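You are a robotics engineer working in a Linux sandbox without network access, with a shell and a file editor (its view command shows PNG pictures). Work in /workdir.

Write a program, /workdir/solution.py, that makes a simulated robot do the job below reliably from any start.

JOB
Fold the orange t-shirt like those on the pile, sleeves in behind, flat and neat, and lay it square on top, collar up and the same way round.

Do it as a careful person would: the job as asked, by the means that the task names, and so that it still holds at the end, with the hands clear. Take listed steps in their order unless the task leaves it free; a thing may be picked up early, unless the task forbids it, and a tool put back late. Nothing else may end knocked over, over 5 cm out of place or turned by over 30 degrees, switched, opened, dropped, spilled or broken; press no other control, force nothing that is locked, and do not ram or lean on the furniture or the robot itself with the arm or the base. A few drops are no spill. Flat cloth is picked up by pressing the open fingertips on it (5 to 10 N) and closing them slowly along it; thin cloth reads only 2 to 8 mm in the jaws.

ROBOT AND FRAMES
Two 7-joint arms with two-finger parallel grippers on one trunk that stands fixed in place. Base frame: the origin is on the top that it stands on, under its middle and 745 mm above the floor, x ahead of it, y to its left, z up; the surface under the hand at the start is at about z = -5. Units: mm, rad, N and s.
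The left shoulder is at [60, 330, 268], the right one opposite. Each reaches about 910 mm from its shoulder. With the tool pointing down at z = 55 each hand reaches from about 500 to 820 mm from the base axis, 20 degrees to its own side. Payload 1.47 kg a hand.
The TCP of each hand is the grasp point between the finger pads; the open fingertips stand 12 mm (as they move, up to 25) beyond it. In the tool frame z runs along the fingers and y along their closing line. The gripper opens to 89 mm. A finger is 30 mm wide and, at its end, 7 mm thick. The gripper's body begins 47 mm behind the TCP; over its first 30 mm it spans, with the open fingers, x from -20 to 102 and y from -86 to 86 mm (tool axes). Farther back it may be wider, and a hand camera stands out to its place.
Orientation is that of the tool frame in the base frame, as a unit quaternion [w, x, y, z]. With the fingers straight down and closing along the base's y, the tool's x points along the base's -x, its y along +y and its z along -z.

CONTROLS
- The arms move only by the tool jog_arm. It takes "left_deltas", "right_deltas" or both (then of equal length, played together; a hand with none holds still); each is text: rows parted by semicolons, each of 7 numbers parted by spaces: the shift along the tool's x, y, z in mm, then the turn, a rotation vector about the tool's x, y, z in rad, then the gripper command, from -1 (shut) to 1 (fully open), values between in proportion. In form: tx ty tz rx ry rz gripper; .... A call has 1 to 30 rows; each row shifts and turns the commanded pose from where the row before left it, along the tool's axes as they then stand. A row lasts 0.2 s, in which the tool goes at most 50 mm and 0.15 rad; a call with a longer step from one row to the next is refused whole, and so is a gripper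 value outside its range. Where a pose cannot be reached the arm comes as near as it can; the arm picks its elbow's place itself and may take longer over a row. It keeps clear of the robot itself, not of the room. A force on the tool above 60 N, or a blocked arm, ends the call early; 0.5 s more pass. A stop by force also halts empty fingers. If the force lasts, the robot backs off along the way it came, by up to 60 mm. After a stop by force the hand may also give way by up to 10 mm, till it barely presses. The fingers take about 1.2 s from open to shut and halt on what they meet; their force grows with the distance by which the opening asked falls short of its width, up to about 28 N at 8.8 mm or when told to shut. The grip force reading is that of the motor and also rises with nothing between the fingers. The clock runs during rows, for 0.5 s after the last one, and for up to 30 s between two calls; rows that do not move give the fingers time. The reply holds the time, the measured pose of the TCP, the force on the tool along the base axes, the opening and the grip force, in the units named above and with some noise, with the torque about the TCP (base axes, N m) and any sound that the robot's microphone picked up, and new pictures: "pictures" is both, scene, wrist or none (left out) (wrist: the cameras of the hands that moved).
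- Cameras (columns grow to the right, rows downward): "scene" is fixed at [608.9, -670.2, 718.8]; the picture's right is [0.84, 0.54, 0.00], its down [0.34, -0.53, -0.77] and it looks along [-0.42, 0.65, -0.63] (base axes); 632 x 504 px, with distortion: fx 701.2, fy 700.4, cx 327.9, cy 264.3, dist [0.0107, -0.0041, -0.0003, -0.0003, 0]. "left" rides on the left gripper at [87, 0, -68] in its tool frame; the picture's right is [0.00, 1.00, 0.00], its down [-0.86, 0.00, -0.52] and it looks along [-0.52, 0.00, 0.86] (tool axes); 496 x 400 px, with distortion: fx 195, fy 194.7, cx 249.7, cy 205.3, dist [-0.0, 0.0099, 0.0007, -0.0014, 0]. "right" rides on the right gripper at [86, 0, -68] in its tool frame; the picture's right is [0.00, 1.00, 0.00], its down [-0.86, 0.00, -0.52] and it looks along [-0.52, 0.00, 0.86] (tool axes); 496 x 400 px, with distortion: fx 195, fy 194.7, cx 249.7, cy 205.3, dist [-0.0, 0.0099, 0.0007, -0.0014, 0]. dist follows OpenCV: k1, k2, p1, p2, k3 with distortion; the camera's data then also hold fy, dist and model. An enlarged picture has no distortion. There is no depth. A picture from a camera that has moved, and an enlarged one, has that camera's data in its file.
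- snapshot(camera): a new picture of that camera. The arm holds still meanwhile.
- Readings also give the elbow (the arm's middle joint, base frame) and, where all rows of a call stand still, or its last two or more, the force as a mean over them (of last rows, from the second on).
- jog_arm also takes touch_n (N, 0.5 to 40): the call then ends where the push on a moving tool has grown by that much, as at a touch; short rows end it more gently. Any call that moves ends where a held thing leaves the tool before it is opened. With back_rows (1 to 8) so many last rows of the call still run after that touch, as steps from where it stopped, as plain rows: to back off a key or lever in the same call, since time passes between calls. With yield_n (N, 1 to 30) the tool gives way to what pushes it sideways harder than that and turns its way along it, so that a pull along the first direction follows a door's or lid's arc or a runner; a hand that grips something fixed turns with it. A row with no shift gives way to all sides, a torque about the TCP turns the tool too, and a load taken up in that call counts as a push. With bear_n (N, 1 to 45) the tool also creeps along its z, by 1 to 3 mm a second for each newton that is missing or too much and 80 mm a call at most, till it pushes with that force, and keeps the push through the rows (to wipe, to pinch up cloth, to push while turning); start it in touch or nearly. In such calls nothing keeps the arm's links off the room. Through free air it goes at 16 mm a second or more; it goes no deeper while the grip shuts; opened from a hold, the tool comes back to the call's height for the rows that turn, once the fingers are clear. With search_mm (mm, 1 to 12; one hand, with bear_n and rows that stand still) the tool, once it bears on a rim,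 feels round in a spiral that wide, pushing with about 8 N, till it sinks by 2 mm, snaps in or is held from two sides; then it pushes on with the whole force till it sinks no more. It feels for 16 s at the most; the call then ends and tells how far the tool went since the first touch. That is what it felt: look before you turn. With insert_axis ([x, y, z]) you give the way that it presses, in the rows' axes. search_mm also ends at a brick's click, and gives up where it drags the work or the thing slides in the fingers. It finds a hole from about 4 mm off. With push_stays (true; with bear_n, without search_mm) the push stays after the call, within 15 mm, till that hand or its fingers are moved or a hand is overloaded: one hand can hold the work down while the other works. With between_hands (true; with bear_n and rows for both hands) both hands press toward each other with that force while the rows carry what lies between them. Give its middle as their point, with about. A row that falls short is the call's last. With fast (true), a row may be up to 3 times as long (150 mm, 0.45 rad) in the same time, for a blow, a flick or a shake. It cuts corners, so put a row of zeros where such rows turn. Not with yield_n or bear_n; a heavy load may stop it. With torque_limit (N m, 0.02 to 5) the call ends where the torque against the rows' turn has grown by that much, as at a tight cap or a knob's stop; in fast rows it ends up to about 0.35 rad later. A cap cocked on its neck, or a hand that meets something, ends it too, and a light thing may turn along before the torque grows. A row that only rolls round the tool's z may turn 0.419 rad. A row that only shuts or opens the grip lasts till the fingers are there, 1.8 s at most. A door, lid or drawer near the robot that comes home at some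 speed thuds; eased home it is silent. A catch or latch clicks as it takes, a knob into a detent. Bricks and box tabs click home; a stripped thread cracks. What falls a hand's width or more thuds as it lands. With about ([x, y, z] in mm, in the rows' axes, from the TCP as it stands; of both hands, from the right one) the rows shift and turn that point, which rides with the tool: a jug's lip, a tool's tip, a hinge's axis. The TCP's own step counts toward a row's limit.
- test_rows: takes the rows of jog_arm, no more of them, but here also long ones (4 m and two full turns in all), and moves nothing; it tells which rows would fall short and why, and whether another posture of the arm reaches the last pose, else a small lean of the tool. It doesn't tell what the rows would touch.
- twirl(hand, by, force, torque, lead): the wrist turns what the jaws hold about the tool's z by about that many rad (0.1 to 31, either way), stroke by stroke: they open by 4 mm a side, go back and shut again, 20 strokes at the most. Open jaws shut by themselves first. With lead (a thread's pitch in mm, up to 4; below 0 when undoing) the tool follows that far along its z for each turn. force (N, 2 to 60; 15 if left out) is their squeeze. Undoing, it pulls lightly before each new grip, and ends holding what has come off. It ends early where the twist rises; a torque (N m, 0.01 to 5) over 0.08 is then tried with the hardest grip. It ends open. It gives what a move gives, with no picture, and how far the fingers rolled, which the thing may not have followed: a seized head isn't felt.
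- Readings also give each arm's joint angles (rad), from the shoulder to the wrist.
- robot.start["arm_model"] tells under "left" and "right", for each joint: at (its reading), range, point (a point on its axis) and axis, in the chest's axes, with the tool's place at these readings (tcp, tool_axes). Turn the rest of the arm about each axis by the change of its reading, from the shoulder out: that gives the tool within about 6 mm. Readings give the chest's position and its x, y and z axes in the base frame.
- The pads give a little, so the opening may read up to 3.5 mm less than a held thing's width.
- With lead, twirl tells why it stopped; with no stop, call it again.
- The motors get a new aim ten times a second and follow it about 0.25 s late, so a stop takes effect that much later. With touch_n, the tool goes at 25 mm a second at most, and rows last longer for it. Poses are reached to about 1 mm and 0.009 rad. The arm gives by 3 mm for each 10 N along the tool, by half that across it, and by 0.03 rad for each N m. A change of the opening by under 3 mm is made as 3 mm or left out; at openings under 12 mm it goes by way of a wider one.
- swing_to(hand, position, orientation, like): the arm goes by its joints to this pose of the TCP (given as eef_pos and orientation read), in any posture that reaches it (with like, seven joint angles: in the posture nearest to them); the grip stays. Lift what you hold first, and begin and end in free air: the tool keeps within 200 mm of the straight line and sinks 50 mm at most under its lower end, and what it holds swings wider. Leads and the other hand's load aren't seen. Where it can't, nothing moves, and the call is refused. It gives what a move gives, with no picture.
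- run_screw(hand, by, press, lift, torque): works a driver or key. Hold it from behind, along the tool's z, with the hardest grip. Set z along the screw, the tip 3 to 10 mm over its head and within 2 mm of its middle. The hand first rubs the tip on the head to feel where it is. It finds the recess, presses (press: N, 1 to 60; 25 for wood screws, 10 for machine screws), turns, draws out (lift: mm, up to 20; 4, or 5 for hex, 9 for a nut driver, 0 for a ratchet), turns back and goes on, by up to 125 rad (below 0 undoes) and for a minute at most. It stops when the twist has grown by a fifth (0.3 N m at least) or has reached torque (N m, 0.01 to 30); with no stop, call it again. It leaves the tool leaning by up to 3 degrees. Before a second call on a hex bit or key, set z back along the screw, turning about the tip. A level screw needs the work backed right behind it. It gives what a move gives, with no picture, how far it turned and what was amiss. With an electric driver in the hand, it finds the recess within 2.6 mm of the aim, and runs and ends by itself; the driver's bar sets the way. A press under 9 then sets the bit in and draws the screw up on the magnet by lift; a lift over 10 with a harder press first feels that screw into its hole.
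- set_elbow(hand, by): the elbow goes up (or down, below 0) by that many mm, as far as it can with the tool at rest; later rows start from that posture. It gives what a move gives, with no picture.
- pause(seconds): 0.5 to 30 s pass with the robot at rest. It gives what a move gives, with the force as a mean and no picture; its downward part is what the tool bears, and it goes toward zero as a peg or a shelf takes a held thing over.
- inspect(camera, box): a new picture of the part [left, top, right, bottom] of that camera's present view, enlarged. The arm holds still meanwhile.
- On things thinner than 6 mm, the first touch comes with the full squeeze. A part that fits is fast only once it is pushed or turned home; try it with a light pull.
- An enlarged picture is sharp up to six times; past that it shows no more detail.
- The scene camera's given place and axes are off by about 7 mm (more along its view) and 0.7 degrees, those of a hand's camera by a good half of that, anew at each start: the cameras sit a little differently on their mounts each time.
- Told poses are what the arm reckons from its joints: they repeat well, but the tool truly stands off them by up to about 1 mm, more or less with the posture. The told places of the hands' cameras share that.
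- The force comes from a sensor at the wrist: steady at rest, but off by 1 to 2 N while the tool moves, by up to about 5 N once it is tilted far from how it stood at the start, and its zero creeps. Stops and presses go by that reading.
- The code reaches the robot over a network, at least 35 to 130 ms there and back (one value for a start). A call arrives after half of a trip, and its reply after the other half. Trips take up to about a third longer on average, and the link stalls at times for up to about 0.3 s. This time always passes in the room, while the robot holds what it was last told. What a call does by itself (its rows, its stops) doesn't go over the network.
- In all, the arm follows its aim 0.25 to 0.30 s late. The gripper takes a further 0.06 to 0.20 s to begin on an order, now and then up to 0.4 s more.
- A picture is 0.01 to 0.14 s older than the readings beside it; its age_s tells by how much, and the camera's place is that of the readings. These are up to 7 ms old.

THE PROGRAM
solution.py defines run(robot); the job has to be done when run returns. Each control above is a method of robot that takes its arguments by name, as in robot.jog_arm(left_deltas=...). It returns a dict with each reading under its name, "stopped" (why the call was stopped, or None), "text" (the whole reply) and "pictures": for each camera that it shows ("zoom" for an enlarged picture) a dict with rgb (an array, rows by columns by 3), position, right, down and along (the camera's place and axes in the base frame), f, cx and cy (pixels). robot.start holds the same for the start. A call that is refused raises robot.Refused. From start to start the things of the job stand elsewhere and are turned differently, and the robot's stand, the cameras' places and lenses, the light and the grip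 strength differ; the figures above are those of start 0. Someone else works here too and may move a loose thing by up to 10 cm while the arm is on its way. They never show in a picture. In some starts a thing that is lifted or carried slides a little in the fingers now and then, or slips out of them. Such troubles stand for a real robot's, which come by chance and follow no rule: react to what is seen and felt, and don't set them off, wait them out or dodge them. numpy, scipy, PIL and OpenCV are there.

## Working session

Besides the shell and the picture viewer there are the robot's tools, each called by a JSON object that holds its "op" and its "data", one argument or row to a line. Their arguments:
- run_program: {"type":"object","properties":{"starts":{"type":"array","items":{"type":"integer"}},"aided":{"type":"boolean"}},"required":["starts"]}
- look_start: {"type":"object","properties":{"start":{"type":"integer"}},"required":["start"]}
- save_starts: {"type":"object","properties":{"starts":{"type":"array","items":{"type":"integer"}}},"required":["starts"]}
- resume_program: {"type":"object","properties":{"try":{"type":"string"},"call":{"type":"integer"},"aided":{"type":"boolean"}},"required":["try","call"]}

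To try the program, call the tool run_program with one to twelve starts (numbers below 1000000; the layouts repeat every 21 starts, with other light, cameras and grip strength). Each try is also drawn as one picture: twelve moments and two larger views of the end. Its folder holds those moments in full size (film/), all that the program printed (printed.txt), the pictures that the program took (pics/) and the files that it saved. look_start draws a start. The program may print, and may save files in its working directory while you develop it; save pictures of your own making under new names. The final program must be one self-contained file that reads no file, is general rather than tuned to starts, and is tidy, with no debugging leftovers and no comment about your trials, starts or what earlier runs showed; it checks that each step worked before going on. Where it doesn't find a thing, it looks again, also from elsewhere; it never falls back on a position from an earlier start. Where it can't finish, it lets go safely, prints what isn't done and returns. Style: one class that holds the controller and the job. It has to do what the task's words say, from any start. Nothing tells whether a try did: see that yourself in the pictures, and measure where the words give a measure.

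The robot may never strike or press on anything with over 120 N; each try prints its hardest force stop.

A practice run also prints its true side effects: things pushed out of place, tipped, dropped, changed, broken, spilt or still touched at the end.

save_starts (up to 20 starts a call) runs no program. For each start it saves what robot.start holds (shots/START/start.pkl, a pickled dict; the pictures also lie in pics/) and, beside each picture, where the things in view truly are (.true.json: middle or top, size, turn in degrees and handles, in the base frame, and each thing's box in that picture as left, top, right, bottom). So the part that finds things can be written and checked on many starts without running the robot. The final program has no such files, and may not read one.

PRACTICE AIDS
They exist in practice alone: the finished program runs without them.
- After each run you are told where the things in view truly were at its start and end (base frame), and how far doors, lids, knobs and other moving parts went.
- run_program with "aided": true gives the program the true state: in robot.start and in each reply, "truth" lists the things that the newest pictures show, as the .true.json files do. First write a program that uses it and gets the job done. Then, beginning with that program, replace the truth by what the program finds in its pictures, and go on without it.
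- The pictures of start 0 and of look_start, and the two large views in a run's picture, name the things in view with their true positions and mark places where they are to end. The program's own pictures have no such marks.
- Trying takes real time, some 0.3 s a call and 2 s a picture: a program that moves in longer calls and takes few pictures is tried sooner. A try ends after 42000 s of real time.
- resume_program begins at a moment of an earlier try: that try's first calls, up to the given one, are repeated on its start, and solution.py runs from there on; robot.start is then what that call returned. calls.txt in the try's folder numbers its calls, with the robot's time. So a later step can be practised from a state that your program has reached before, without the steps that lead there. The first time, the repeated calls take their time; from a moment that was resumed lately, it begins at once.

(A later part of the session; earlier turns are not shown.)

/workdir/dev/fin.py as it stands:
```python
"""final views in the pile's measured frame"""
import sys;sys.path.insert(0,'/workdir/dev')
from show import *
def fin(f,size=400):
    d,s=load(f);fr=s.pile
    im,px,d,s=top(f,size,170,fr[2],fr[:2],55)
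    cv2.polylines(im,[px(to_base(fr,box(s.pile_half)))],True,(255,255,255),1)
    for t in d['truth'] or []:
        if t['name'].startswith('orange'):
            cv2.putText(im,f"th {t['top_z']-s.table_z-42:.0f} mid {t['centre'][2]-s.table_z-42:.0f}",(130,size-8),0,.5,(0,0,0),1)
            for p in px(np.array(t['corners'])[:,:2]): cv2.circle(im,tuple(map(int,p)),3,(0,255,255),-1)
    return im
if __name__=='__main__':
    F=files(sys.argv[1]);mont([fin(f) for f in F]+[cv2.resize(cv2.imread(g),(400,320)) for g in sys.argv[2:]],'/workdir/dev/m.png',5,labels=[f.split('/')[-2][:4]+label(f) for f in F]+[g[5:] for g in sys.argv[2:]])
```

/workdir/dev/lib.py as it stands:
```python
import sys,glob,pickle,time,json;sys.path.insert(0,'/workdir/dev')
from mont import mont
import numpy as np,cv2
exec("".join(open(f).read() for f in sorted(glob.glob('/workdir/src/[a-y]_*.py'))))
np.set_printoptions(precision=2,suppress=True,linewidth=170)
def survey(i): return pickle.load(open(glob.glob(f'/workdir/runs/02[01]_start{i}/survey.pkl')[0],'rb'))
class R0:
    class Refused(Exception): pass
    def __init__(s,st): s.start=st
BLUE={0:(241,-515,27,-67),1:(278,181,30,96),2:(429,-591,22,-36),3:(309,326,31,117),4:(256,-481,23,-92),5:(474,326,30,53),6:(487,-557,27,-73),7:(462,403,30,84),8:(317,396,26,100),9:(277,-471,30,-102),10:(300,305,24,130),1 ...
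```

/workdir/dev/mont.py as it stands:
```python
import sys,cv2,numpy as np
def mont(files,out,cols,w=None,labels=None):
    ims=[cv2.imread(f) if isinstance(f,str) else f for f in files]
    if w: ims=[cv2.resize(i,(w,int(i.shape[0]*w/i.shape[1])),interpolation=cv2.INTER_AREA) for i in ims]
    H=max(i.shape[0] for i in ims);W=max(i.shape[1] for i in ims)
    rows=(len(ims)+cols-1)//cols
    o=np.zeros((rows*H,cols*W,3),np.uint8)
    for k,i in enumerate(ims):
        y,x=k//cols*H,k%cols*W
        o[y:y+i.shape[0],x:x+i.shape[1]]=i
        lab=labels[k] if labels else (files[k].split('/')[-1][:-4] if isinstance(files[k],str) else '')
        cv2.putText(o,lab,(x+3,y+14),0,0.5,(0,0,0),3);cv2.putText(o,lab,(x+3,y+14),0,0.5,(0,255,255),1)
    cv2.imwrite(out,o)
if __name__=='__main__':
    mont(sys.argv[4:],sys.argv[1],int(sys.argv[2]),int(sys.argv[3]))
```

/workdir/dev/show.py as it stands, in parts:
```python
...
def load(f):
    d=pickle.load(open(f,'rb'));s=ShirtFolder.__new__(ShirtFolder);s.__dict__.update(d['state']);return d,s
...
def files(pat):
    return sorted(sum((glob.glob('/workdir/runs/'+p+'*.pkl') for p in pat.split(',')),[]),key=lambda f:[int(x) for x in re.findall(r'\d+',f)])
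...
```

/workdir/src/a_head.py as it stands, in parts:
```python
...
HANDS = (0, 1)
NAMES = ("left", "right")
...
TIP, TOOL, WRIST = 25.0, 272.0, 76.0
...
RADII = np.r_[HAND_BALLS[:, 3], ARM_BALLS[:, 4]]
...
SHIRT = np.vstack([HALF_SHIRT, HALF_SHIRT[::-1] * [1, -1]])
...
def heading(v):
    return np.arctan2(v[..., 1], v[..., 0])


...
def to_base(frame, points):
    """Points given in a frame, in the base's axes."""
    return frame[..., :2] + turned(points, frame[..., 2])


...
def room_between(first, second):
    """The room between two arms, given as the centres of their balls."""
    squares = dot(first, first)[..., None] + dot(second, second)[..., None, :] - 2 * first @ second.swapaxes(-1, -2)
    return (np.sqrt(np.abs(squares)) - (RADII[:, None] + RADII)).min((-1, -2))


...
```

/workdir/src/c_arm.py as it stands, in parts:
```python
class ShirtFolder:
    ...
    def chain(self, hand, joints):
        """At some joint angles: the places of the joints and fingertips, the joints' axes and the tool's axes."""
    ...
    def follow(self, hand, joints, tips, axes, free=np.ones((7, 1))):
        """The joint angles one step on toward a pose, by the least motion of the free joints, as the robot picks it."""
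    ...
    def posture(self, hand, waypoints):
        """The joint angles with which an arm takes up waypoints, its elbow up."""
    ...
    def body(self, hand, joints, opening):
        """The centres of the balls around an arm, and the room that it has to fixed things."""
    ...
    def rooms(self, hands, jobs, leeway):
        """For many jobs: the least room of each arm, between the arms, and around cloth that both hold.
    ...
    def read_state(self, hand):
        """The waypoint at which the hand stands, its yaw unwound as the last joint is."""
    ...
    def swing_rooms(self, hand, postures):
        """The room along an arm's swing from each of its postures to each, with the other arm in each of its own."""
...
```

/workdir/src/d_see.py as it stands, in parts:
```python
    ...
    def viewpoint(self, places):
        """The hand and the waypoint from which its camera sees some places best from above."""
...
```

```bash
cd /workdir; python3 dev/fin.py '079*/*see_packet' ; grep -n -B25 -A22 -m1 "TROUBLE" runs/079_start42015/log.txt | cut -c1-260
```

```text
46-#36 [978s t=165.3]   move<settle<approach<reach_for<reach_for  462 -14 470 o=27.6 F=-0 -1 -0 q=0.8 0.3 -0.2 0.9 0.1 1.8 1.9 | 496 -309 493 o=28.3 F=1 -1 1 q=-0.2 0.2 0.1 1.0 0.3 2.1 -2.1
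47-#37 [981s t=167.4]   swing<swing<swing_in_turn<approach<reach  522 -41 123 o=27.6 F=-0 -0 0 q=0.5 0.8 0.4 1.2 -0.4 1.5 2.6 | 496 -309 493 o=28.3 F=0 -1 1 q=-0.2 0.2 0.1 1.0 0.3 2.1 -2.1
48-#38 [985s t=172.2]   swing<swing<swing_in_turn<approach<reach  522 -41 123 o=27.6 F=-0 -0 -0 q=0.5 0.8 0.4 1.2 -0.4 1.5 2.6 | 497 -402 124 o=28.3 F=0 -0 -0 q=0.3 0.1 -0.4 2.3 0.0 0.8 1.4
49-#39 [1005s t=173.6]   move<take_hold<hang<free_hem  524 -42 31 o=27.6 F=1 1 8 q=0.5 0.9 0.3 1.2 -0.4 1.3 2.7 | 500 -403 30 o=28.8 F=0 0 6 q=0.3 0.3 -0.4 2.3 0.3 0.5 1.3
50-#40 [1387s t=181.6]   move<take_hold<hang<free_hem  523 -42 30 o=4.8 F=-1 1 8 q=0.5 0.9 0.3 1.2 -0.4 1.3 2.7 | 498 -403 30 o=4.0 F=1 -0 8 q=0.3 0.3 -0.4 2.3 0.2 0.5 1.3
51-#41 [1539s t=186.4]   move<hang<free_hem  407 59 419 o=4.3 F=-0 -0 -1 q=0.4 0.2 0.5 1.2 -0.2 2.0 2.0 | 220 -235 422 o=2.9 F=0 0 -0 q=0.3 -0.9 0.1 2.2 0.1 1.9 2.5
52-#42 [1652s t=192.4]   move<hang<free_hem  657 -91 139 o=39.6 F=-0 -1 -0 q=0.5 1.0 0.3 0.9 -0.5 1.2 2.1 | 476 -394 138 o=39.6 F=0 -0 -0 q=0.1 -0.0 -0.3 2.4 -0.0 0.8 2.0
53-#43 [1655s t=195.4]   swing<swing<swing_in_turn<approach<look  657 -91 139 o=39.6 F=-0 -1 0 q=0.5 1.0 0.3 0.9 -0.5 1.2 2.1 | 468 -134 493 o=39.6 F=0 0 -0 q=0.6 0.3 0.1 0.9 -0.3 2.1 2.1
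54-#44 [1656s t=196.8]   swing<swing<swing_in_turn<approach<look  650 -83 441 o=39.6 F=0 -1 0 q=0.4 0.5 0.4 1.0 -0.2 1.1 2.0 | 468 -134 493 o=39.6 F=0 0 -0 q=0.6 0.3 0.1 0.9 -0.3 2.1 2.1
55-#45 [1658s t=198.4]   move<settle<approach<look<look  650 -82 440 o=39.6 F=0 -1 0 q=0.4 0.5 0.4 1.0 -0.2 1.1 2.0 | 468 -134 493 o=88.8 F=0 0 -0 q=0.6 0.3 0.1 0.9 -0.3 2.1 2.1
56-#46 [1659s t=None] LOOK 05_free_hem z=-0.8 None
57-#46 [1688s t=None] SITE folding_site cost=618 [ 314.37 -419.34    1.57] 29s
58-#46 [1706s t=None] SITE staging_site cost=264 [322.34 149.84   4.78] 18s
59-#46 [1708s t=None] HOLD room=3 cost=48 0:[421.0, 14.0] yaw=0.9 tilt=0.07,0.16 j3=0.8 1:[264.0, -219.0] yaw=1.0 tilt=0.06,0.41 j3=-1.1
60-#47 [1730s t=230.2]   move<settle<approach<reach_for<reach_for  650 -82 440 o=29.5 F=0 -1 0 q=0.4 0.5 0.4 1.0 -0.2 1.1 2.0 | 468 -134 493 o=30.0 F=0 1 -0 q=0.6 0.3 0.1 0.9 -0.3 2.1 2.1
61-#48 [1733s t=233.1]   swing<swing<swing_in_turn<approach<reach  420 17 124 o=29.5 F=0 -0 -0 q=-0.0 0.2 0.7 2.2 -0.1 0.7 1.7 | 468 -134 493 o=30.0 F=0 0 -0 q=0.6 0.3 0.1 0.9 -0.3 2.1 2.1
62-#49 [1734s t=234.2]   swing<swing<swing_in_turn<approach<reach  420 16 124 o=29.5 F=0 -0 0 q=-0.0 0.2 0.7 2.2 -0.1 0.7 1.7 | 469 -142 495 o=30.0 F=0 -0 -0 q=0.4 0.1 0.0 1.2 -0.0 1.9 2.0
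63-#50 [1737s t=237.7]   swing<swing<swing_in_turn<approach<reach  420 16 124 o=29.5 F=-0 -0 0 q=-0.0 0.2 0.7 2.2 -0.1 0.7 1.7 | 264 -218 125 o=30.0 F=0 0 -0 q=1.7 -1.5 -1.1 2.8 -1.1 1.7 0.5
64-#51 [1744s t=239.1]   move<take_hold<hang<turn_over  420 15 27 o=29.5 F=-0 -1 -0 q=0.1 0.4 0.6 2.3 -0.4 0.5 1.9 | 264 -217 27 o=30.0 F=0 -0 2 q=1.7 -1.4 -1.5 2.9 -1.5 1.5 0.5
65-#52 [1966s t=248.6]   move<take_hold<hang<turn_over  423 15 26 o=2.9 F=0 -1 7 q=0.1 0.4 0.6 2.3 -0.4 0.5 1.9 | 265 -217 27 o=5.2 F=0 1 8 q=1.7 -1.4 -1.5 2.9 -1.5 1.5 0.5
66-#53 [2089s t=254.9]   move<hang<turn_over  455 86 549 o=2.9 F=-0 -0 -0 q=-0.2 0.1 0.8 1.0 -0.0 1.9 0.6 | 176 82 552 o=2.4 F=0 -0 -1 q=1.9 0.0 -0.7 1.0 0.0 2.0 1.3
67-#54 [2136s t=257.5]   move<hang<turn_over  452 87 552 o=2.9 F=-0 -0 -0 q=-0.2 0.1 0.8 1.1 -0.0 1.8 0.5 | 174 82 552 o=2.4 F=0 -0 -0 q=1.8 0.0 -0.6 1.0 0.0 2.0 1.3
68-#55 [2261s t=264.9]   move<hang<turn_over  446 -400 135 o=25.6 F=0 -0 0 q=0.9 1.1 0.5 0.9 -0.7 0.7 1.4 | 176 -419 135 o=25.6 F=1 -1 0 q=0.2 -1.6 -1.1 2.9 -0.7 1.8 -0.0
69-#56 [2264s t=267.4]   move<settle<approach<look<look  445 -400 192 o=25.6 F=0 -1 -0 q=0.9 1.1 0.5 0.8 -0.7 0.8 1.4 | 176 -419 192 o=25.6 F=0 -1 0 q=0.2 -1.6 -0.9 2.8 -0.5 1.8 0.0
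70-#57 [2266s t=269.2]   move<settle<approach<look<look  445 -398 278 o=25.6 F=0 -0 0 q=0.9 0.9 0.5 0.9 -0.7 0.8 1.4 | 176 -419 283 o=25.6 F=0 -1 0 q=0.4 -1.5 -0.7 2.6 -0.3 1.9 0.1
71:#57 [2266s t=269.2] TROUBLE turn_over: there is no free way for the arms
72-#58 [2267s t=270.8]   move<try_move<let_go  445 -398 278 o=39.6 F=-0 -0 0 q=0.9 0.9 0.5 0.9 -0.7 0.8 1.4 | 176 -419 282 o=39.6 F=0 -1 0 q=0.4 -1.5 -0.7 2.6 -0.3 1.9 0.1
73-#59 [2269s t=271.6]   move<try_move<let_go  445 -398 278 o=39.6 F=-0 -1 -0 q=0.9 0.9 0.5 0.9 -0.7 0.8 1.4 | 176 -419 282 o=39.6 F=0 -1 0 q=0.4 -1.5 -0.7 2.6 -0.3 1.9 0.1
74-#59 [2270s t=271.6] TROUBLE fold_and_stack: there is no free way for the arms
75-#60 [2272s t=273.7]   move<try_move<let_go  445 -398 278 o=39.6 F=-0 -1 0 q=0.9 0.9 0.5 0.9 -0.7 0.8 1.4 | 176 -419 282 o=39.6 F=0 -1 0 q=0.4 -1.5 -0.7 2.6 -0.3 1.9 0.1
76-#61 [2272s t=274.5]   move<try_move<let_go  445 -398 278 o=39.6 F=0 -1 0 q=0.9 0.9 0.5 0.9 -0.7 0.8 1.4 | 176 -419 282 o=39.6 F=0 -1 0 q=0.4 -1.5 -0.7 2.6 -0.3 1.9 0.1
77-#61 [2289s t=274.5] SITE folding_site cost=439 [ 422.03 -358.98    1.88] 17s
78-#61 [2291s t=274.5] TROUBLE fold_and_stack: there is no free way for the arms
79-#62 [2304s t=293.8]   move<try_move<let_go  445 -398 278 o=39.6 F=0 -1 0 q=0.9 0.9 0.5 0.9 -0.7 0.8 1.4 | 176 -419 282 o=39.6 F=0 -1 0 q=0.4 -1.5 -0.7 2.6 -0.3 1.9 0.1
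80-#63 [2306s t=294.6]   move<try_move<let_go  445 -398 278 o=39.6 F=0 -1 0 q=0.9 0.9 0.5 0.9 -0.7 0.8 1.4 | 176 -419 282 o=39.6 F=0 -1 0 q=0.4 -1.5 -0.7 2.6 -0.3 1.9 0.1
81-#63 [2323s t=294.6] SITE folding_site cost=541 [ 396.89 -377.16    1.73] 17s
82-#63 [2324s t=294.6] TROUBLE fold_and_stack: there is no free way for the arms
83-#64 [2338s t=314.1]   move<try_move<let_go  445 -398 278 o=39.6 F=-0 -1 0 q=0.9 0.9 0.5 0.9 -0.7 0.8 1.4 | 176 -419 282 o=39.6 F=0 -1 0 q=0.4 -1.5 -0.7 2.6 -0.3 1.9 0.1
84-#65 [2339s t=314.9]   move<try_move<let_go  445 -398 278 o=39.6 F=-0 -1 -0 q=0.9 0.9 0.5 0.9 -0.7 0.8 1.4 | 176 -419 282 o=39.6 F=0 -1 0 q=0.4 -1.5 -0.7 2.6 -0.3 1.9 0.1
85-#65 [2357s t=314.9] SITE folding_site cost=492 [ 410.79 -350.06    1.85] 18s
86-#65 [2359s t=314.9] TROUBLE fold_and_stack: there is no free way for the arms
87-#66 [2373s t=335.0]   move<try_move<let_go  445 -398 278 o=39.6 F=0 -1 -0 q=0.9 0.9 0.5 0.9 -0.7 0.8 1.4 | 176 -419 282 o=39.6 F=0 -1 0 q=0.4 -1.5 -0.7 2.6 -0.3 1.9 0.1
88-#67 [2374s t=335.8]   move<try_move<let_go  445 -398 278 o=39.6 F=-0 -1 -0 q=0.9 0.9 0.5 0.9 -0.7 0.8 1.4 | 176 -419 282 o=39.6 F=0 -1 0 q=0.4 -1.5 -0.7 2.6 -0.3 1.9 0.1
89-#67 [2394s t=335.8] SITE folding_site cost=509 [ 422.11 -353.87    1.93] 20s
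90-#67 [2395s t=335.8] TROUBLE fold_and_stack: there is no free way for the arms
91-#68 [2410s t=356.4]   move<try_move<let_go  445 -398 278 o=39.6 F=-0 -1 -0 q=0.9 0.9 0.5 0.9 -0.7 0.8 1.4 | 176 -419 282 o=39.6 F=0 -1 0 q=0.4 -1.5 -0.7 2.6 -0.3 1.9 0.1
92-#69 [2411s t=357.2]   move<try_move<let_go  445 -398 278 o=39.6 F=0 -1 -0 q=0.9 0.9 0.5 0.9 -0.7 0.8 1.4 | 176 -419 282 o=39.6 F=0 -1 0 q=0.4 -1.5 -0.7 2.6 -0.3 1.9 0.1
93-#69 [2411s t=357.2] SLIDE [ 684.87 -335.33    1.16] to [ 442.56 -273.56    1.16]
```

View /workdir/dev/m.png

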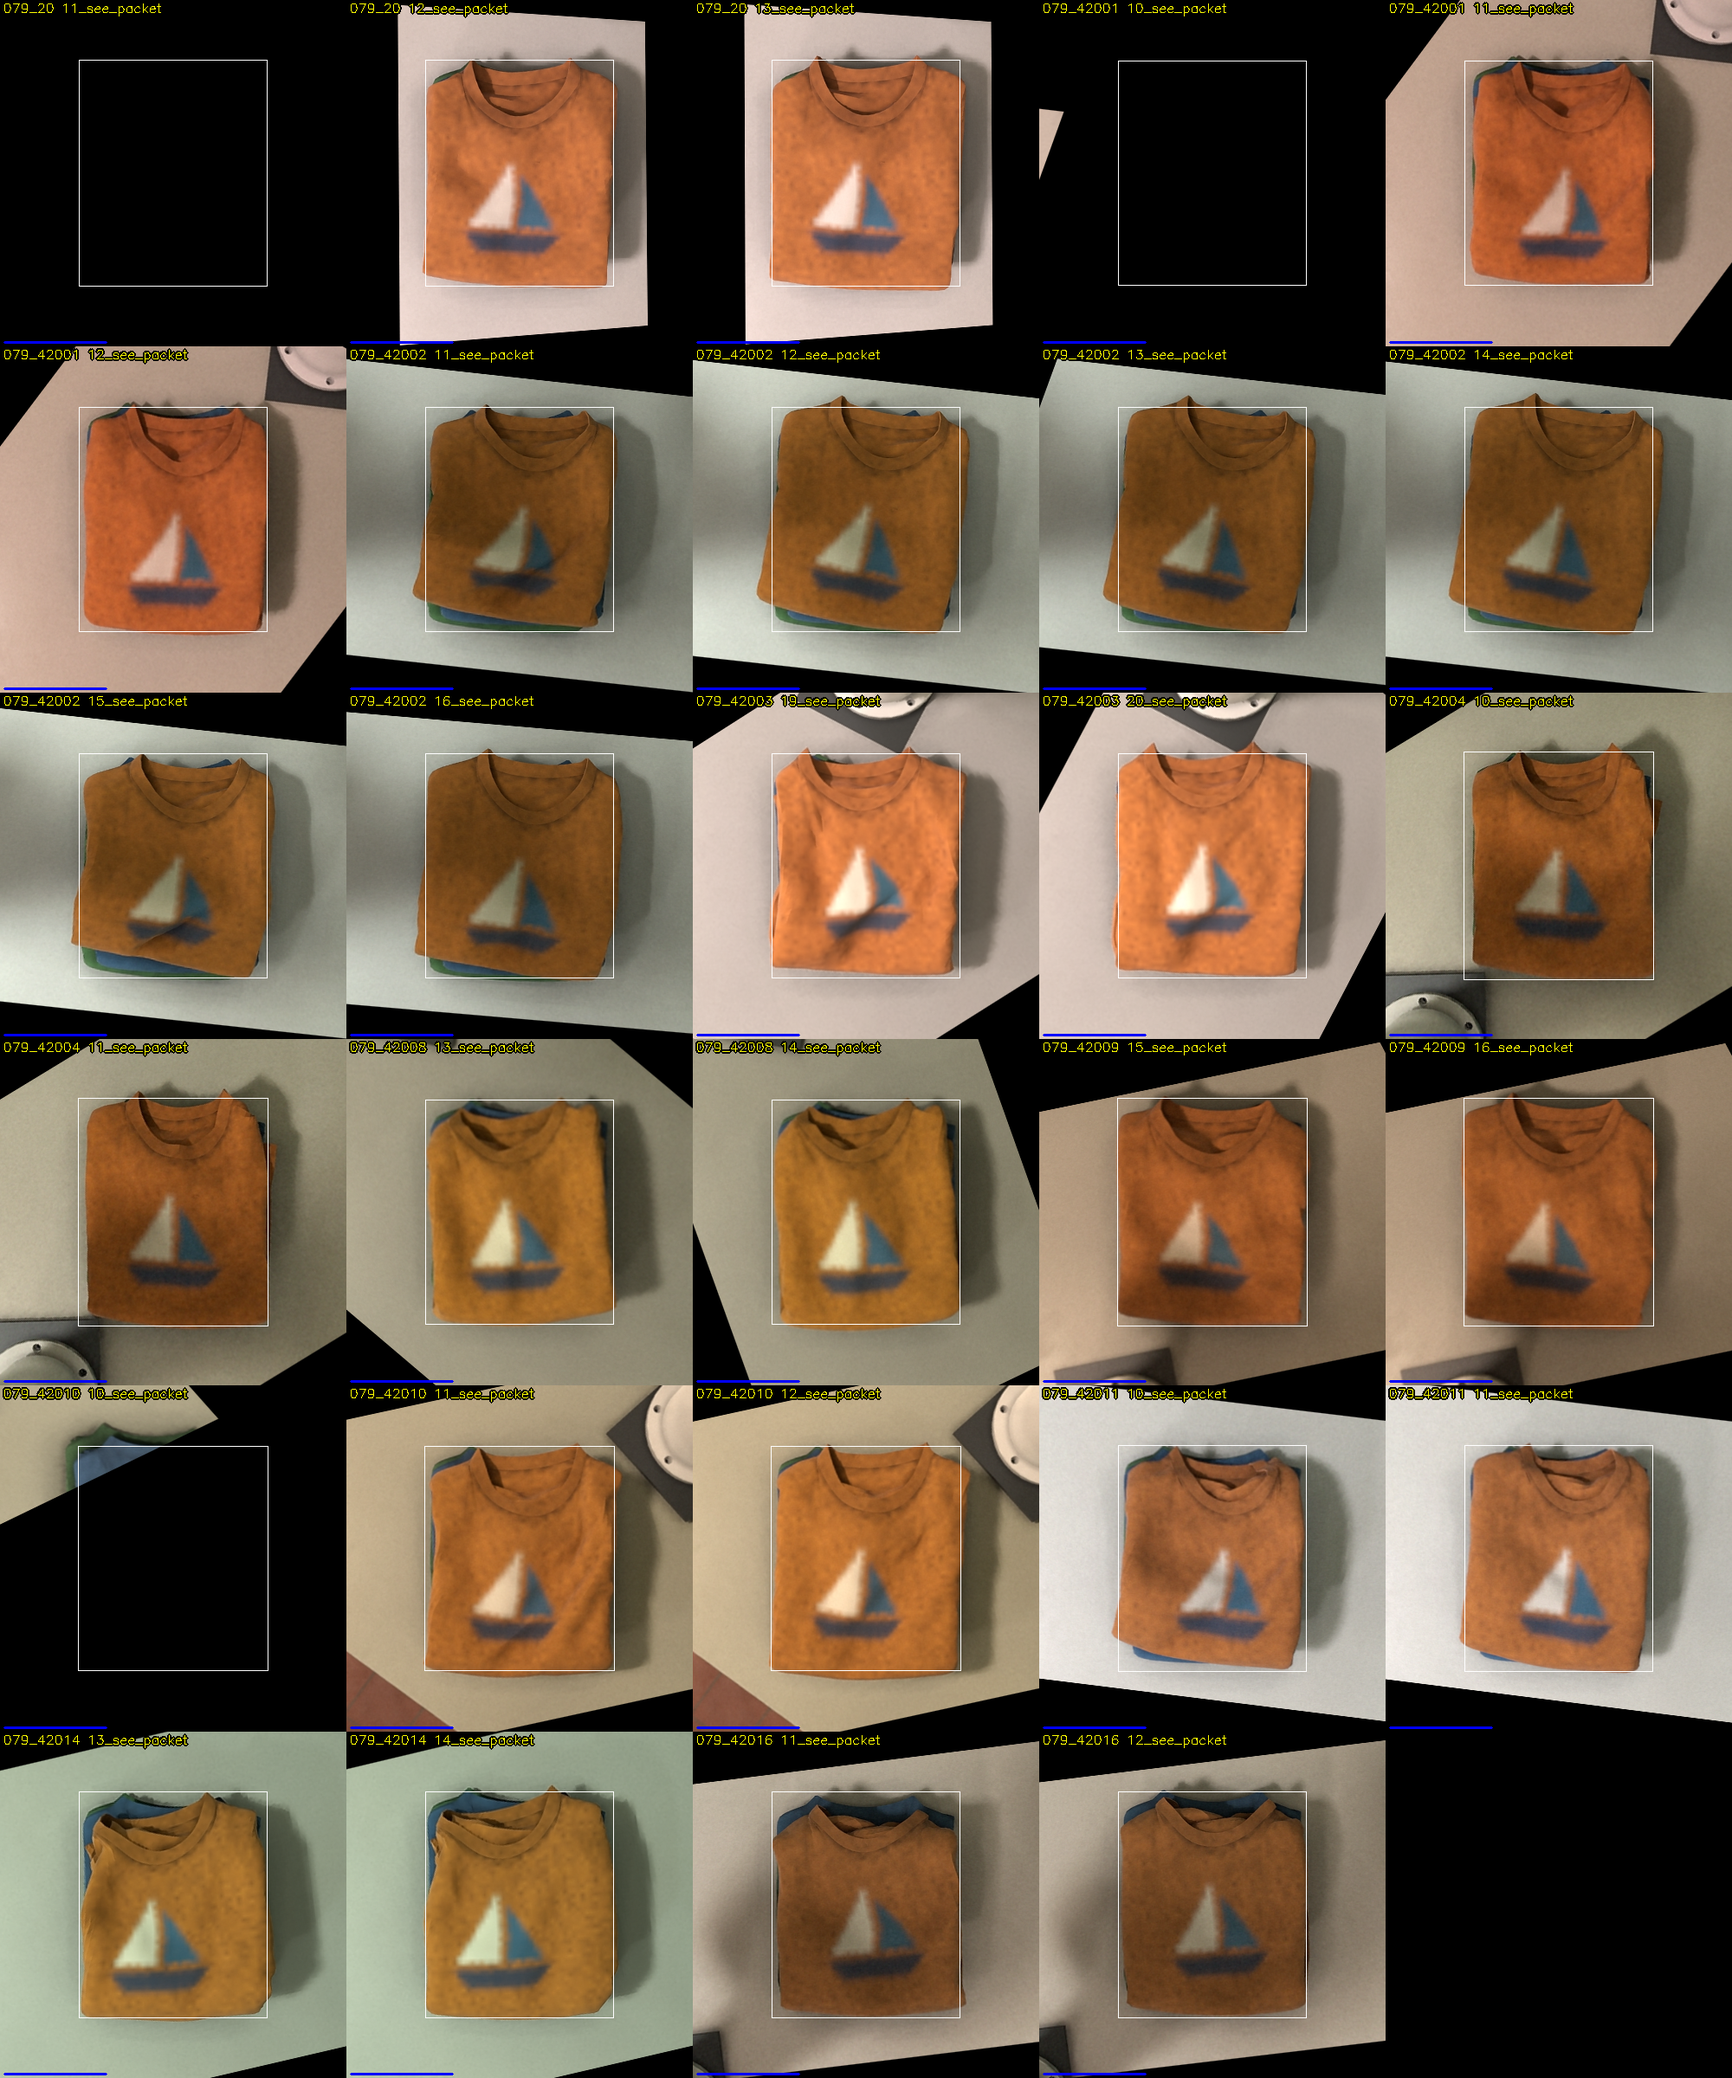

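```bash
cd /workdir && cat dev/show.py | head -50; cat > /tmp/t15.py <<'E'
import sys;sys.path.insert(0,'/workdir/dev')
from show import *
d,s=load('/workdir/runs/079_start42015/05_free_hem.pkl')
Q=[np.array([0.9,0.9,0.5,0.9,-0.7,0.8,1.4]),np.array([0.4,-1.5,-0.7,2.6,-0.3,1.9,0.1])]
P=[np.array([445,-398,278.]),np.array([176,-419,282.])]
s.reading=dict(s.reading)
for h in HANDS:
    ax=s.chain(h,Q[h])[2]
    for _ in range(5): Q[h]=s.follow(h,Q[h],P[h]+TIP*ax[:,2],ax)
    s.reading[NAMES[h]+'_joint angles']=Q[h];s.reading[NAMES[h]+'_eef_pos']=P[h];s.reading[NAMES[h]+'_orientation']=np.roll(Rotation.from_matrix(ax).as_quat(),1);s.reading[NAMES[h]+'_opening']=26
s.state=[s.read_state(h) for h in HANDS];print(np.round(s.state,2),s.walls)
B=[s.body(h,Q[h],26) for h in HANDS];print(B[0][1],B[1][1],room_between(B[0][0],B[1][0]))
hand,w=s.viewpoint(to_base(np.array([314.37,-419.34,1.57]),SHIRT));print(hand,w.round(2))
goals=list(s.state);goals[hand]=w
stops=[s.stops(h,goals[h]) for h in HANDS]
post=[np.vstack([Q[h],s.posture(h,stops[h][1:])]) for h in HANDS]
np.set_printoptions(linewidth=200,suppress=True)
for h in HANDS:
    print(np.c_[stops[h][:,:4].round(1),post[h].round(1)])
    r=s.swing_rooms(h,post).min(0);print(r[0].round())
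pickle.dump(s.reading,open('/tmp/r15.pkl','wb'))
E
python3 /tmp/t15.py
```

```text
"""python3 dev/show.py 'glob' cols size : top-down views of saved looks"""
import sys;sys.path.insert(0,'/workdir/dev')
from lib import *
import re
def load(f):
    d=pickle.load(open(f,'rb'));s=ShirtFolder.__new__(ShirtFolder);s.__dict__.update(d['state']);return d,s
def top(f,size=380,half=None,ang=0,centre=None,height=None):
    d,s=load(f);pl=d['places'];c=(pl.min(0)+pl.max(0))/2 if centre is None else centre
    half=half or np.abs(pl-c).max()+40
    ax=np.linspace(half,-half,size);P=c+turned(mesh(ax,ax),ang)
    cam=camera_of(d['pic'],s.mount[d['hand']])
    px=pixels_of(d['pic'],(at_height(P,s.table_z+(d['height'] if height is None else height))-cam[0])@cam[1].T).astype(np.float32)
    im=cv2.remap(np.ascontiguousarray(d['pic']['rgb'][...,::-1]),px,None,cv2.INTER_LINEAR)
    def topx(p): return ((half-turned(np.asarray(p,float)-c,-ang))[:,::-1]*(size-1)/2/half).round().astype(np.int32)
    cv2.line(im,(5,size-5),(5+int(100*size/2/half),size-5),(255,0,0),2)
    return im,topx,d,s
def files(pat):
    return sorted(sum((glob.glob('/workdir/runs/'+p+'*.pkl') for p in pat.split(',')),[]),key=lambda f:[int(x) for x in re.findall(r'\d+',f)])
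def label(f): return re.sub(r'.*start(\d+)/(.*).pkl',r'\1 \2',f)
if __name__=='__main__':
    F=files(sys.argv[1]);size=int(sys.argv[3]);half=float(sys.argv[4]) if len(sys.argv)>4 else None
    mont([top(f,size,half)[0] for f in F],'/workdir/dev/m.png',int(sys.argv[2]),labels=[label(f) for f in F])
[[ 454.31 -410.53  259.27   -0.04    0.4    -0.54   26.      0.51]
 [ 175.06 -408.74  260.02    0.09   -0.04    0.42   26.     -0.72]] [[  0.72   0.69 536.18]
 [ -0.69   0.72 285.78]
 [  0.69  -0.72 920.33]]
1.2177925634065616 45.14190333161659 94.33948150776132Traceback (most recent call last):
  File "/tmp/t15.py", line 13, in <module>
    hand,w=s.viewpoint(to_base(np.array([314.37,-419.34,1.57]),SHIRT));print(hand,w.round(2))
           ~~~~~~~~~~~^^^^^^^^^^^^^^^^^^^^^^^^^^^^^^^^^^^^^^^^^^^^^^^^
  File "<string>", line 976, in viewpoint
AttributeError: 'ShirtFolder' object has no attribute 'lens'
```

View /workdir/runs/079_start42015/film.png

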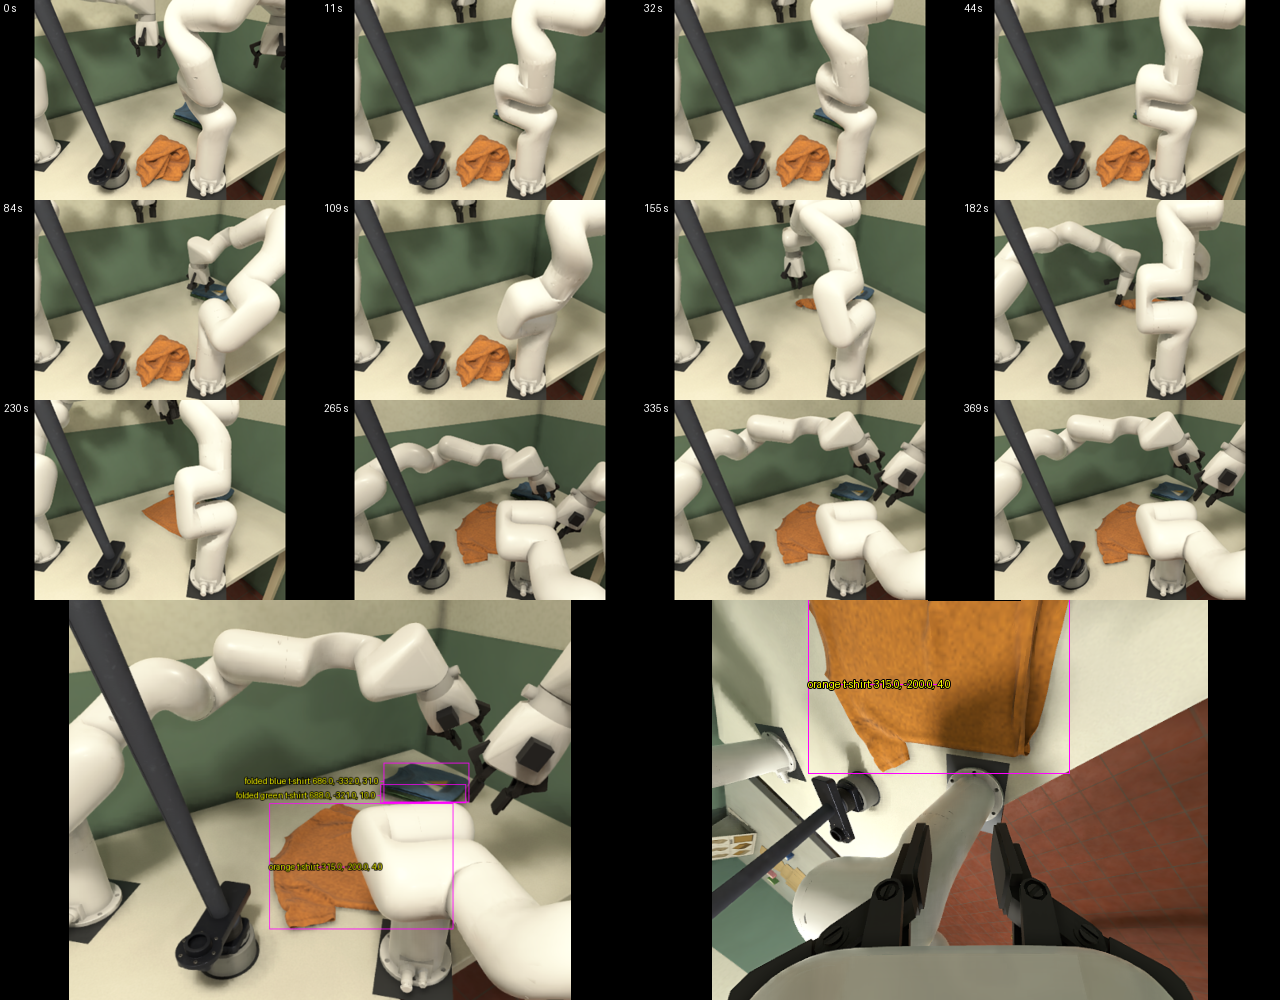

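```bash
cd /workdir && sed -i "s|^Q=|s.lens=[pickle.load(open('/workdir/shots/0/start.pkl','rb'))['pictures'][h] for h in NAMES]\nQ=|" /tmp/t15.py && python3 /tmp/t15.py
```

```text
[[ 454.31 -410.53  259.27   -0.04    0.4    -0.54   26.      0.51]
 [ 175.06 -408.74  260.02    0.09   -0.04    0.42   26.     -0.72]] [[  0.72   0.69 536.18]
 [ -0.69   0.72 285.78]
 [  0.69  -0.72 920.33]]
1.2177925634065616 45.14190333161659 94.33948150776132
1 [ 266.46 -172.57  470.     -0.52    0.26   -0.15   89.      0.  ]
[[ 454.3 -410.5  259.3   -0.     0.9    0.9    0.5    0.8   -0.7    0.8    1.3]
 [ 454.3 -410.5  259.3   -0.     0.9    0.9    0.5    0.9   -0.7    0.8    1.4]
 [ 454.3 -410.5  260.    -0.     0.9    0.9    0.5    0.9   -0.7    0.8    1.4]
 [ 454.3 -410.5  259.3   -0.     0.8    0.9    0.5    0.9   -0.5    0.7    1.3]
 [ 454.3 -410.5  420.    -0.     0.8    0.8    0.5    0.9   -0.5    0.6    1.3]
 [ 137.8  129.8  560.5   -0.2    1.2   -0.4    0.     1.3   -0.     2.3    1. ]
 [ 232.4  201.8  560.5    0.4    0.6   -0.4    0.     1.3   -0.     2.3    1. ]
 [ 274.2  313.   560.5    1.     0.1   -0.4    0.     1.3   -0.     2.3    1. ]
 [ 250.6  429.5  560.5    1.5   -0.5   -0.4    0.     1.3   -0.     2.3    1. ]
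 [ 168.7  515.6  560.5    2.1   -1.    -0.4    0.     1.3   -0.     2.3    1. ]
 [  53.6  545.1  560.5    2.6   -1.6   -0.4    0.     1.3   -0.     2.3    1. ]
 [-106.6  693.9  505.     3.    -2.    -0.     0.     1.2   -0.     2.     1. ]
 [ 127.9  724.4  505.     2.4   -1.4   -0.     0.     1.2   -0.     2.     1. ]
 [ 338.6  617.1  505.     1.8   -0.8   -0.     0.     1.2   -0.     2.     1. ]]
[[   1.    1.    1.    1.    1.    1.    1.    1.    1.    1.    1.    1.    1.    1.]
 [   1.    1.    1.    1.    1.    1.    1.    1.    1.    1.    1.    1.    1.    1.]
 [   1.    1.    1.    1.    1.    1.    1.    1.    1.    1.    1.    1.    1.    1.]
 [   1.    1.    1.    1.    1.    1.    1.    1.    1.    1.    1.    1.    1.    1.]
 [   1.  -33.  -33.    1.    1.    1.    1.    1.    1.    1.    1.    1.    1.    1.]
 [-104. -104. -104. -104. -104. -104. -104. -104. -104. -104. -104. -104. -104. -104.]
 [ -98.  -98.  -98.  -98.  -98.  -98.  -98.  -98.  -98.  -98.  -98.  -98.  -98.  -98.]
 [ -98.  -98.  -98.  -98.  -98.  -98.  -98.  -98.  -98.  -98.  -98.  -98.  -98.  -98.]
 [-172. -172. -172. -172. -172. -172. -172. -172. -172. -172. -172. -172. -172. -172.]
 [-265. -265. -265. -265. -265. -265. -265. -265. -265. -265. -265. -265. -265. -265.]
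 [-332. -332. -332. -332. -332. -332. -332. -332. -332. -332. -332. -332. -332. -332.]
 [-451. -451. -451. -451. -451. -451. -451. -451. -451. -451. -451. -451. -451. -451.]
 [-392. -392. -392. -392. -392. -392. -392. -392. -392. -392. -392. -392. -392. -392.]
 [-323. -323. -323. -323. -323. -323. -323. -323. -323. -323. -323. -323. -323. -323.]]
[[ 175.1 -408.7  260.     0.1    0.4   -1.5   -0.7    2.5   -0.3    1.9    0.1]
 [ 266.5 -172.6  470.    -0.5    1.    -0.6    0.     1.9   -0.3    1.9    1.4]
 [ 266.5 -172.6  470.    -0.5    1.    -0.6    0.     1.9   -0.3    1.9    1.4]
 [ 175.1 -408.7  260.     0.1    1.1   -1.8   -0.7    2.5   -0.6    2.3    0.7]
 [ 175.1 -408.7  420.     0.1    0.6   -0.9   -0.7    2.1   -0.4    1.9    0. ]
 [ 137.8 -129.4  560.5    0.     1.2   -0.4    0.     1.3   -0.     2.3    1.2]
 [ 232.4 -201.4  560.5   -0.5    0.6   -0.4    0.     1.3   -0.     2.3    1.2]
 [ 274.2 -312.6  560.5   -1.1    0.1   -0.4    0.     1.3   -0.     2.3    1.2]
 [ 250.6 -429.1  560.5   -1.7   -0.5   -0.4    0.     1.3   -0.     2.3    1.2]
 [ 168.7 -515.2  560.5   -2.2   -1.    -0.4    0.     1.3   -0.     2.3    1.2]
 [  53.6 -544.7  560.5   -2.8   -1.6   -0.4    0.     1.3   -0.     2.3    1.2]
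 [-106.6 -693.5  505.    -3.2   -2.    -0.     0.     1.2   -0.     2.     1.2]
 [ 127.9 -724.   505.    -2.6   -1.4   -0.     0.     1.2   -0.     2.     1.2]
 [ 338.6 -616.7  505.    -2.    -0.8   -0.     0.     1.2   -0.     2.     1.2]]
[[ 45.  45.  45.  45.  45.  45.  45.  45.  45.  45.  45.  45.  45.  45.]
 [  6.   5.   5.  23. -33.  45.  45.  45.  45.  45.  45.  45.  45.  45.]
 [  6.   5.   5.  23. -33.  45.  45.  45.  45.  45.  45.  45.  45.  45.]
 [ 44.  44.  44.  44.  44.  44.  44.  44.  44.  44.  44.  44.  44.  44.]
 [ 45.  45.  45.  45.  45.  45.  45.  45.  45.  45.  45.  45.  45.  45.]
 [ 45.  45.  45.  45.   4.  45.  45.  45.  45.  45.  45.  45.  45.  45.]
 [ 45.  45.  45.  45.  28.  45.  45.  45.  45.  45.  45.  45.  45.  45.]
 [ 45.  45.  45.  45.  41.  45.  45.  45.  45.  45.  45.  45.  45.  45.]
 [ 45.  45.  45.  45.  45.  45.  45.  45.  45.  45.  45.  45.  45.  45.]
 [ 45.  45.  45.  45.  45.  45.  45.  45.  45.  45.  45.  45.  45.  45.]
 [ 45.  45.  45.  45.  45.  45.  45.  45.  45.  45.  45.  45.  45.  45.]
 [ 45.  45.  45.  45.  45.  45.  45.  45.  45.  45.  45.  45.  45.  45.]
 [ 45.  45.  45.  45.  45.  45.  45.  45.  45.  45.  45.  45.  45.  45.]
 [ 45.  45.  45.  45.  45.  45.  45.  45.  45.  45.  45.  45.  45.  45.]]
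```

```bash
cd /workdir && cat >> /tmp/t15.py <<'E'
sw=np.linspace(post[0][0],post[0][5],14);c,r=s.body(0,sw,26);print(r.round());print(c[:,0].round());print(np.array([(w[2]-c[...,:2]@w[:2]-20-RADII).min(-1) for w in s.walls]).round());print((s.walls[1][2]-c[...,:2]@s.walls[1][:2]-20-RADII)[-1].round())
print(s.body(0,post[0],26)[1].round(), s.edges)
E
python3 /tmp/t15.py | tail -26; grep -c . runs/077_start246/log.txt; python3 - <<'E'
import sys;sys.path.insert(0,'/workdir/dev')
from show import *
for f in files('07[6-9]*/01_'):
    d,s=load(f);n=int(f.split('start')[1].split('/')[0])
    print(n%21,n,[(round(float(heading(w)),1),int(w[2])) for w in s.walls])
E
```

```text
 [ 45.  45.  45.  45.  45.  45.  45.  45.  45.  45.  45.  45.  45.  45.]
 [ 45.  45.  45.  45.  45.  45.  45.  45.  45.  45.  45.  45.  45.  45.]
 [ 45.  45.  45.  45.  45.  45.  45.  45.  45.  45.  45.  45.  45.  45.]]
[   1.   -1.   -3.   -5.   -7.   -8.  -10.  -12.  -14.  -23.  -34.  -57.  -81. -104.]
[[ 445. -413.  281.]
 [ 428. -394.  317.]
 [ 410. -370.  352.]
 [ 391. -341.  386.]
 [ 370. -308.  418.]
 [ 349. -271.  448.]
 [ 325. -231.  476.]
 [ 301. -188.  500.]
 [ 275. -142.  522.]
 [ 248.  -93.  540.]
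 [ 220.  -43.  555.]
 [ 192.    8.  567.]
 [ 163.   61.  575.]
 [ 136.  115.  580.]]
[[ 166.  168.  170.  170.  169.  166.  162.  156.  148.  138.  127.  114.  100.   84.]
 [   1.   -1.   -3.   -5.   -7.   -8.  -10.  -12.  -14.  -23.  -34.  -57.  -81. -104.]
 [ 277.  301.  328.  358.  392.  429.  469.  512.  558.  605.  654.  703.  753.  803.]]
[ 260.  242.  275.  223.  247.  220.  321.  295.  214.  223.  224.  224.  147.  161.   97.   33.  -38.   25.  -27.  -77. -104.  -63.  -65.  -23.]
[   1.    2.    2.    5.    6. -104.  -98.  -98.  -85. -100. -199. -400. -281. -221.] [[  0.72   0.69 521.18]
 [ -0.69   0.72 270.78]
 [ -0.72  -0.69 236.42]
 [  0.69  -0.72 905.33]]
185
1 232 [(1.5, 567), (3.1, 228)]
2 233 [(0.7, 533), (-0.8, 1015)]
3 234 [(1.5, 781), (3.1, 281)]
5 236 [(0.7, 967), (2.3, 416)]
6 237 [(0.7, 524), (-0.9, 1043)]
10 241 [(1.8, 545), (-2.9, 220)]
12 243 [(1.5, 552), (3.1, 256)]
14 245 [(1.0, 946), (2.6, 363)]
15 246 [(0.8, 533), (-0.8, 919)]
16 247 [(-1.6, 904), (-0.0, 682)]
18 249 [(-1.7, 486), (-0.2, 714)]
19 250 [(1.5, 626), (3.0, 261)]
0 21000 [(0.2, 699), (-1.4, 987)]
2 21002 [(0.7, 532), (-0.8, 1017)]
5 21005 [(0.7, 961), (2.3, 400)]
6 21006 [(0.7, 525), (-0.9, 1047)]
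7 21007 [(1.4, 836), (3.0, 241)]
9 21009 [(-1.6, 804), (-0.1, 722)]
12 21012 [(1.5, 558), (3.1, 262)]
13 21013 [(1.5, 775), (3.1, 216)]
17 21017 [(0.2, 703), (-1.4, 862)]
18 21018 [(-1.7, 482), (-0.2, 711)]
19 21019 [(1.5, 632), (3.0, 266)]
2 21023 [(0.7, 534), (-0.8, 1012)]
20 20 [(1.5, 525), (3.1, 244)]
1 42001 [(1.5, 574), (3.1, 228)]
2 42002 [(0.7, 537), (-0.9, 1017)]
3 42003 [(1.5, 779), (3.1, 283)]
4 42004 [(-1.6, 806), (-0.1, 720)]
8 42008 [(1.4, 850), (3.0, 239)]
9 42009 [(-1.6, 802), (-0.1, 721)]
10 42010 [(1.8, 542), (-2.9, 219)]
11 42011 [(1.4, 933), (3.0, 234)]
14 42014 [(1.0, 944), (2.6, 357)]
15 42015 [(0.8, 536), (2.3, 285), (-0.8, 920)]
16 42016 [(-1.6, 904), (-0.0, 680)]
```

```bash
cd /workdir && cat dev/surv.py; cat dev/lib.py; ls runs/079_start42015/pics | head -30; cat dev/pics.py; python3 -c "
import pickle;d=pickle.load(open('runs/rooms.pkl','rb'));print(type(d),len(d))"
```

```text
import sys,glob;sys.path.insert(0,'dev')
from base import *
from mont import mont
ims=[]
for i in range(20):
    d=glob.glob(f'runs/00[45]_start{i}')[0]
    o=[ortho(pickle.load(open(f'{d}/{h}.pkl','rb'))['pictures'][h],-5,x0=-200,x1=1000,y0=-1000,y1=1000,res=4) for h in HANDS]
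    im=np.concatenate([o[0][:,:250],o[1][:,250:]],1)[...,::-1].copy()
    for x in range(0,1000,200):
        for y in range(-800,801,200): cv2.circle(im,((1000-y)//4,(1000-x)//4),1,(0,0,255),-1)
    ims.append(im)
mont(ims,'dev/m.png',4,labels=[str(i) for i in range(20)])
import sys,glob,pickle,time,json;sys.path.insert(0,'/workdir/dev')
from mont import mont
import numpy as np,cv2
exec("".join(open(f).read() for f in sorted(glob.glob('/workdir/src/[a-y]_*.py'))))
np.set_printoptions(precision=2,suppress=True,linewidth=170)
def survey(i): return pickle.load(open(glob.glob(f'/workdir/runs/02[01]_start{i}/survey.pkl')[0],'rb'))
class R0:
    class Refused(Exception): pass
    def __init__(s,st): s.start=st
BLUE={0:(241,-515,27,-67),1:(278,181,30,96),2:(429,-591,22,-36),3:(309,326,31,117),4:(256,-481,23,-92),5:(474,326,30,53),6:(487,-557,27,-73),7:(462,403,30,84),8:(317,396,26,100),9:(277,-471,30,-102),10:(300,305,24,130),11:(349,539,29,96),12:(238,121,28,92),13:(351,439,22,99),14:(394,403,24,75),15:(443,-270,31,-24),16:(62,-570,25,-103),17:(369,-346,23,-97),18:(178,-85,22,-98),19:(286,157,27,116)}
000_left.json
000_left.png
000_right.json
000_right.png
000_scene.json
000_scene.png
001_left.json
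001_left.png
001_right.json
001_right.png
002_left.json
002_left.png
002_right.json
002_right.png
004_left.json
004_left.png
004_right.json
004_right.png
005_left.json
005_left.png
005_right.json
005_right.png
023_zoom.json
023_zoom.png
032_zoom.json
032_zoom.png
036_zoom.json
036_zoom.png
049_zoom.json
049_zoom.png
import sys;sys.path.insert(0,'/workdir/dev')
from lib import *
S=int(sys.argv[2]);F=sum((sorted(glob.glob('/workdir/runs/'+g)) for g in sys.argv[3:]),[])
def rd(f):
    im=pickle.load(open(f,'rb'))['pic']['rgb'][...,::-1] if f.endswith('pkl') else cv2.imread(f)
    k=S/max(im.shape);im=cv2.resize(im,None,fx=k,fy=k,interpolation=cv2.INTER_AREA);o=np.zeros((S,S,3),np.uint8);o[:im.shape[0],:im.shape[1]]=im;return o
mont([rd(f) for f in F],'/workdir/dev/m.png',int(sys.argv[1]),labels=[f[14:-4].replace('_start','/') for f in F])
<class 'dict'> 20
```

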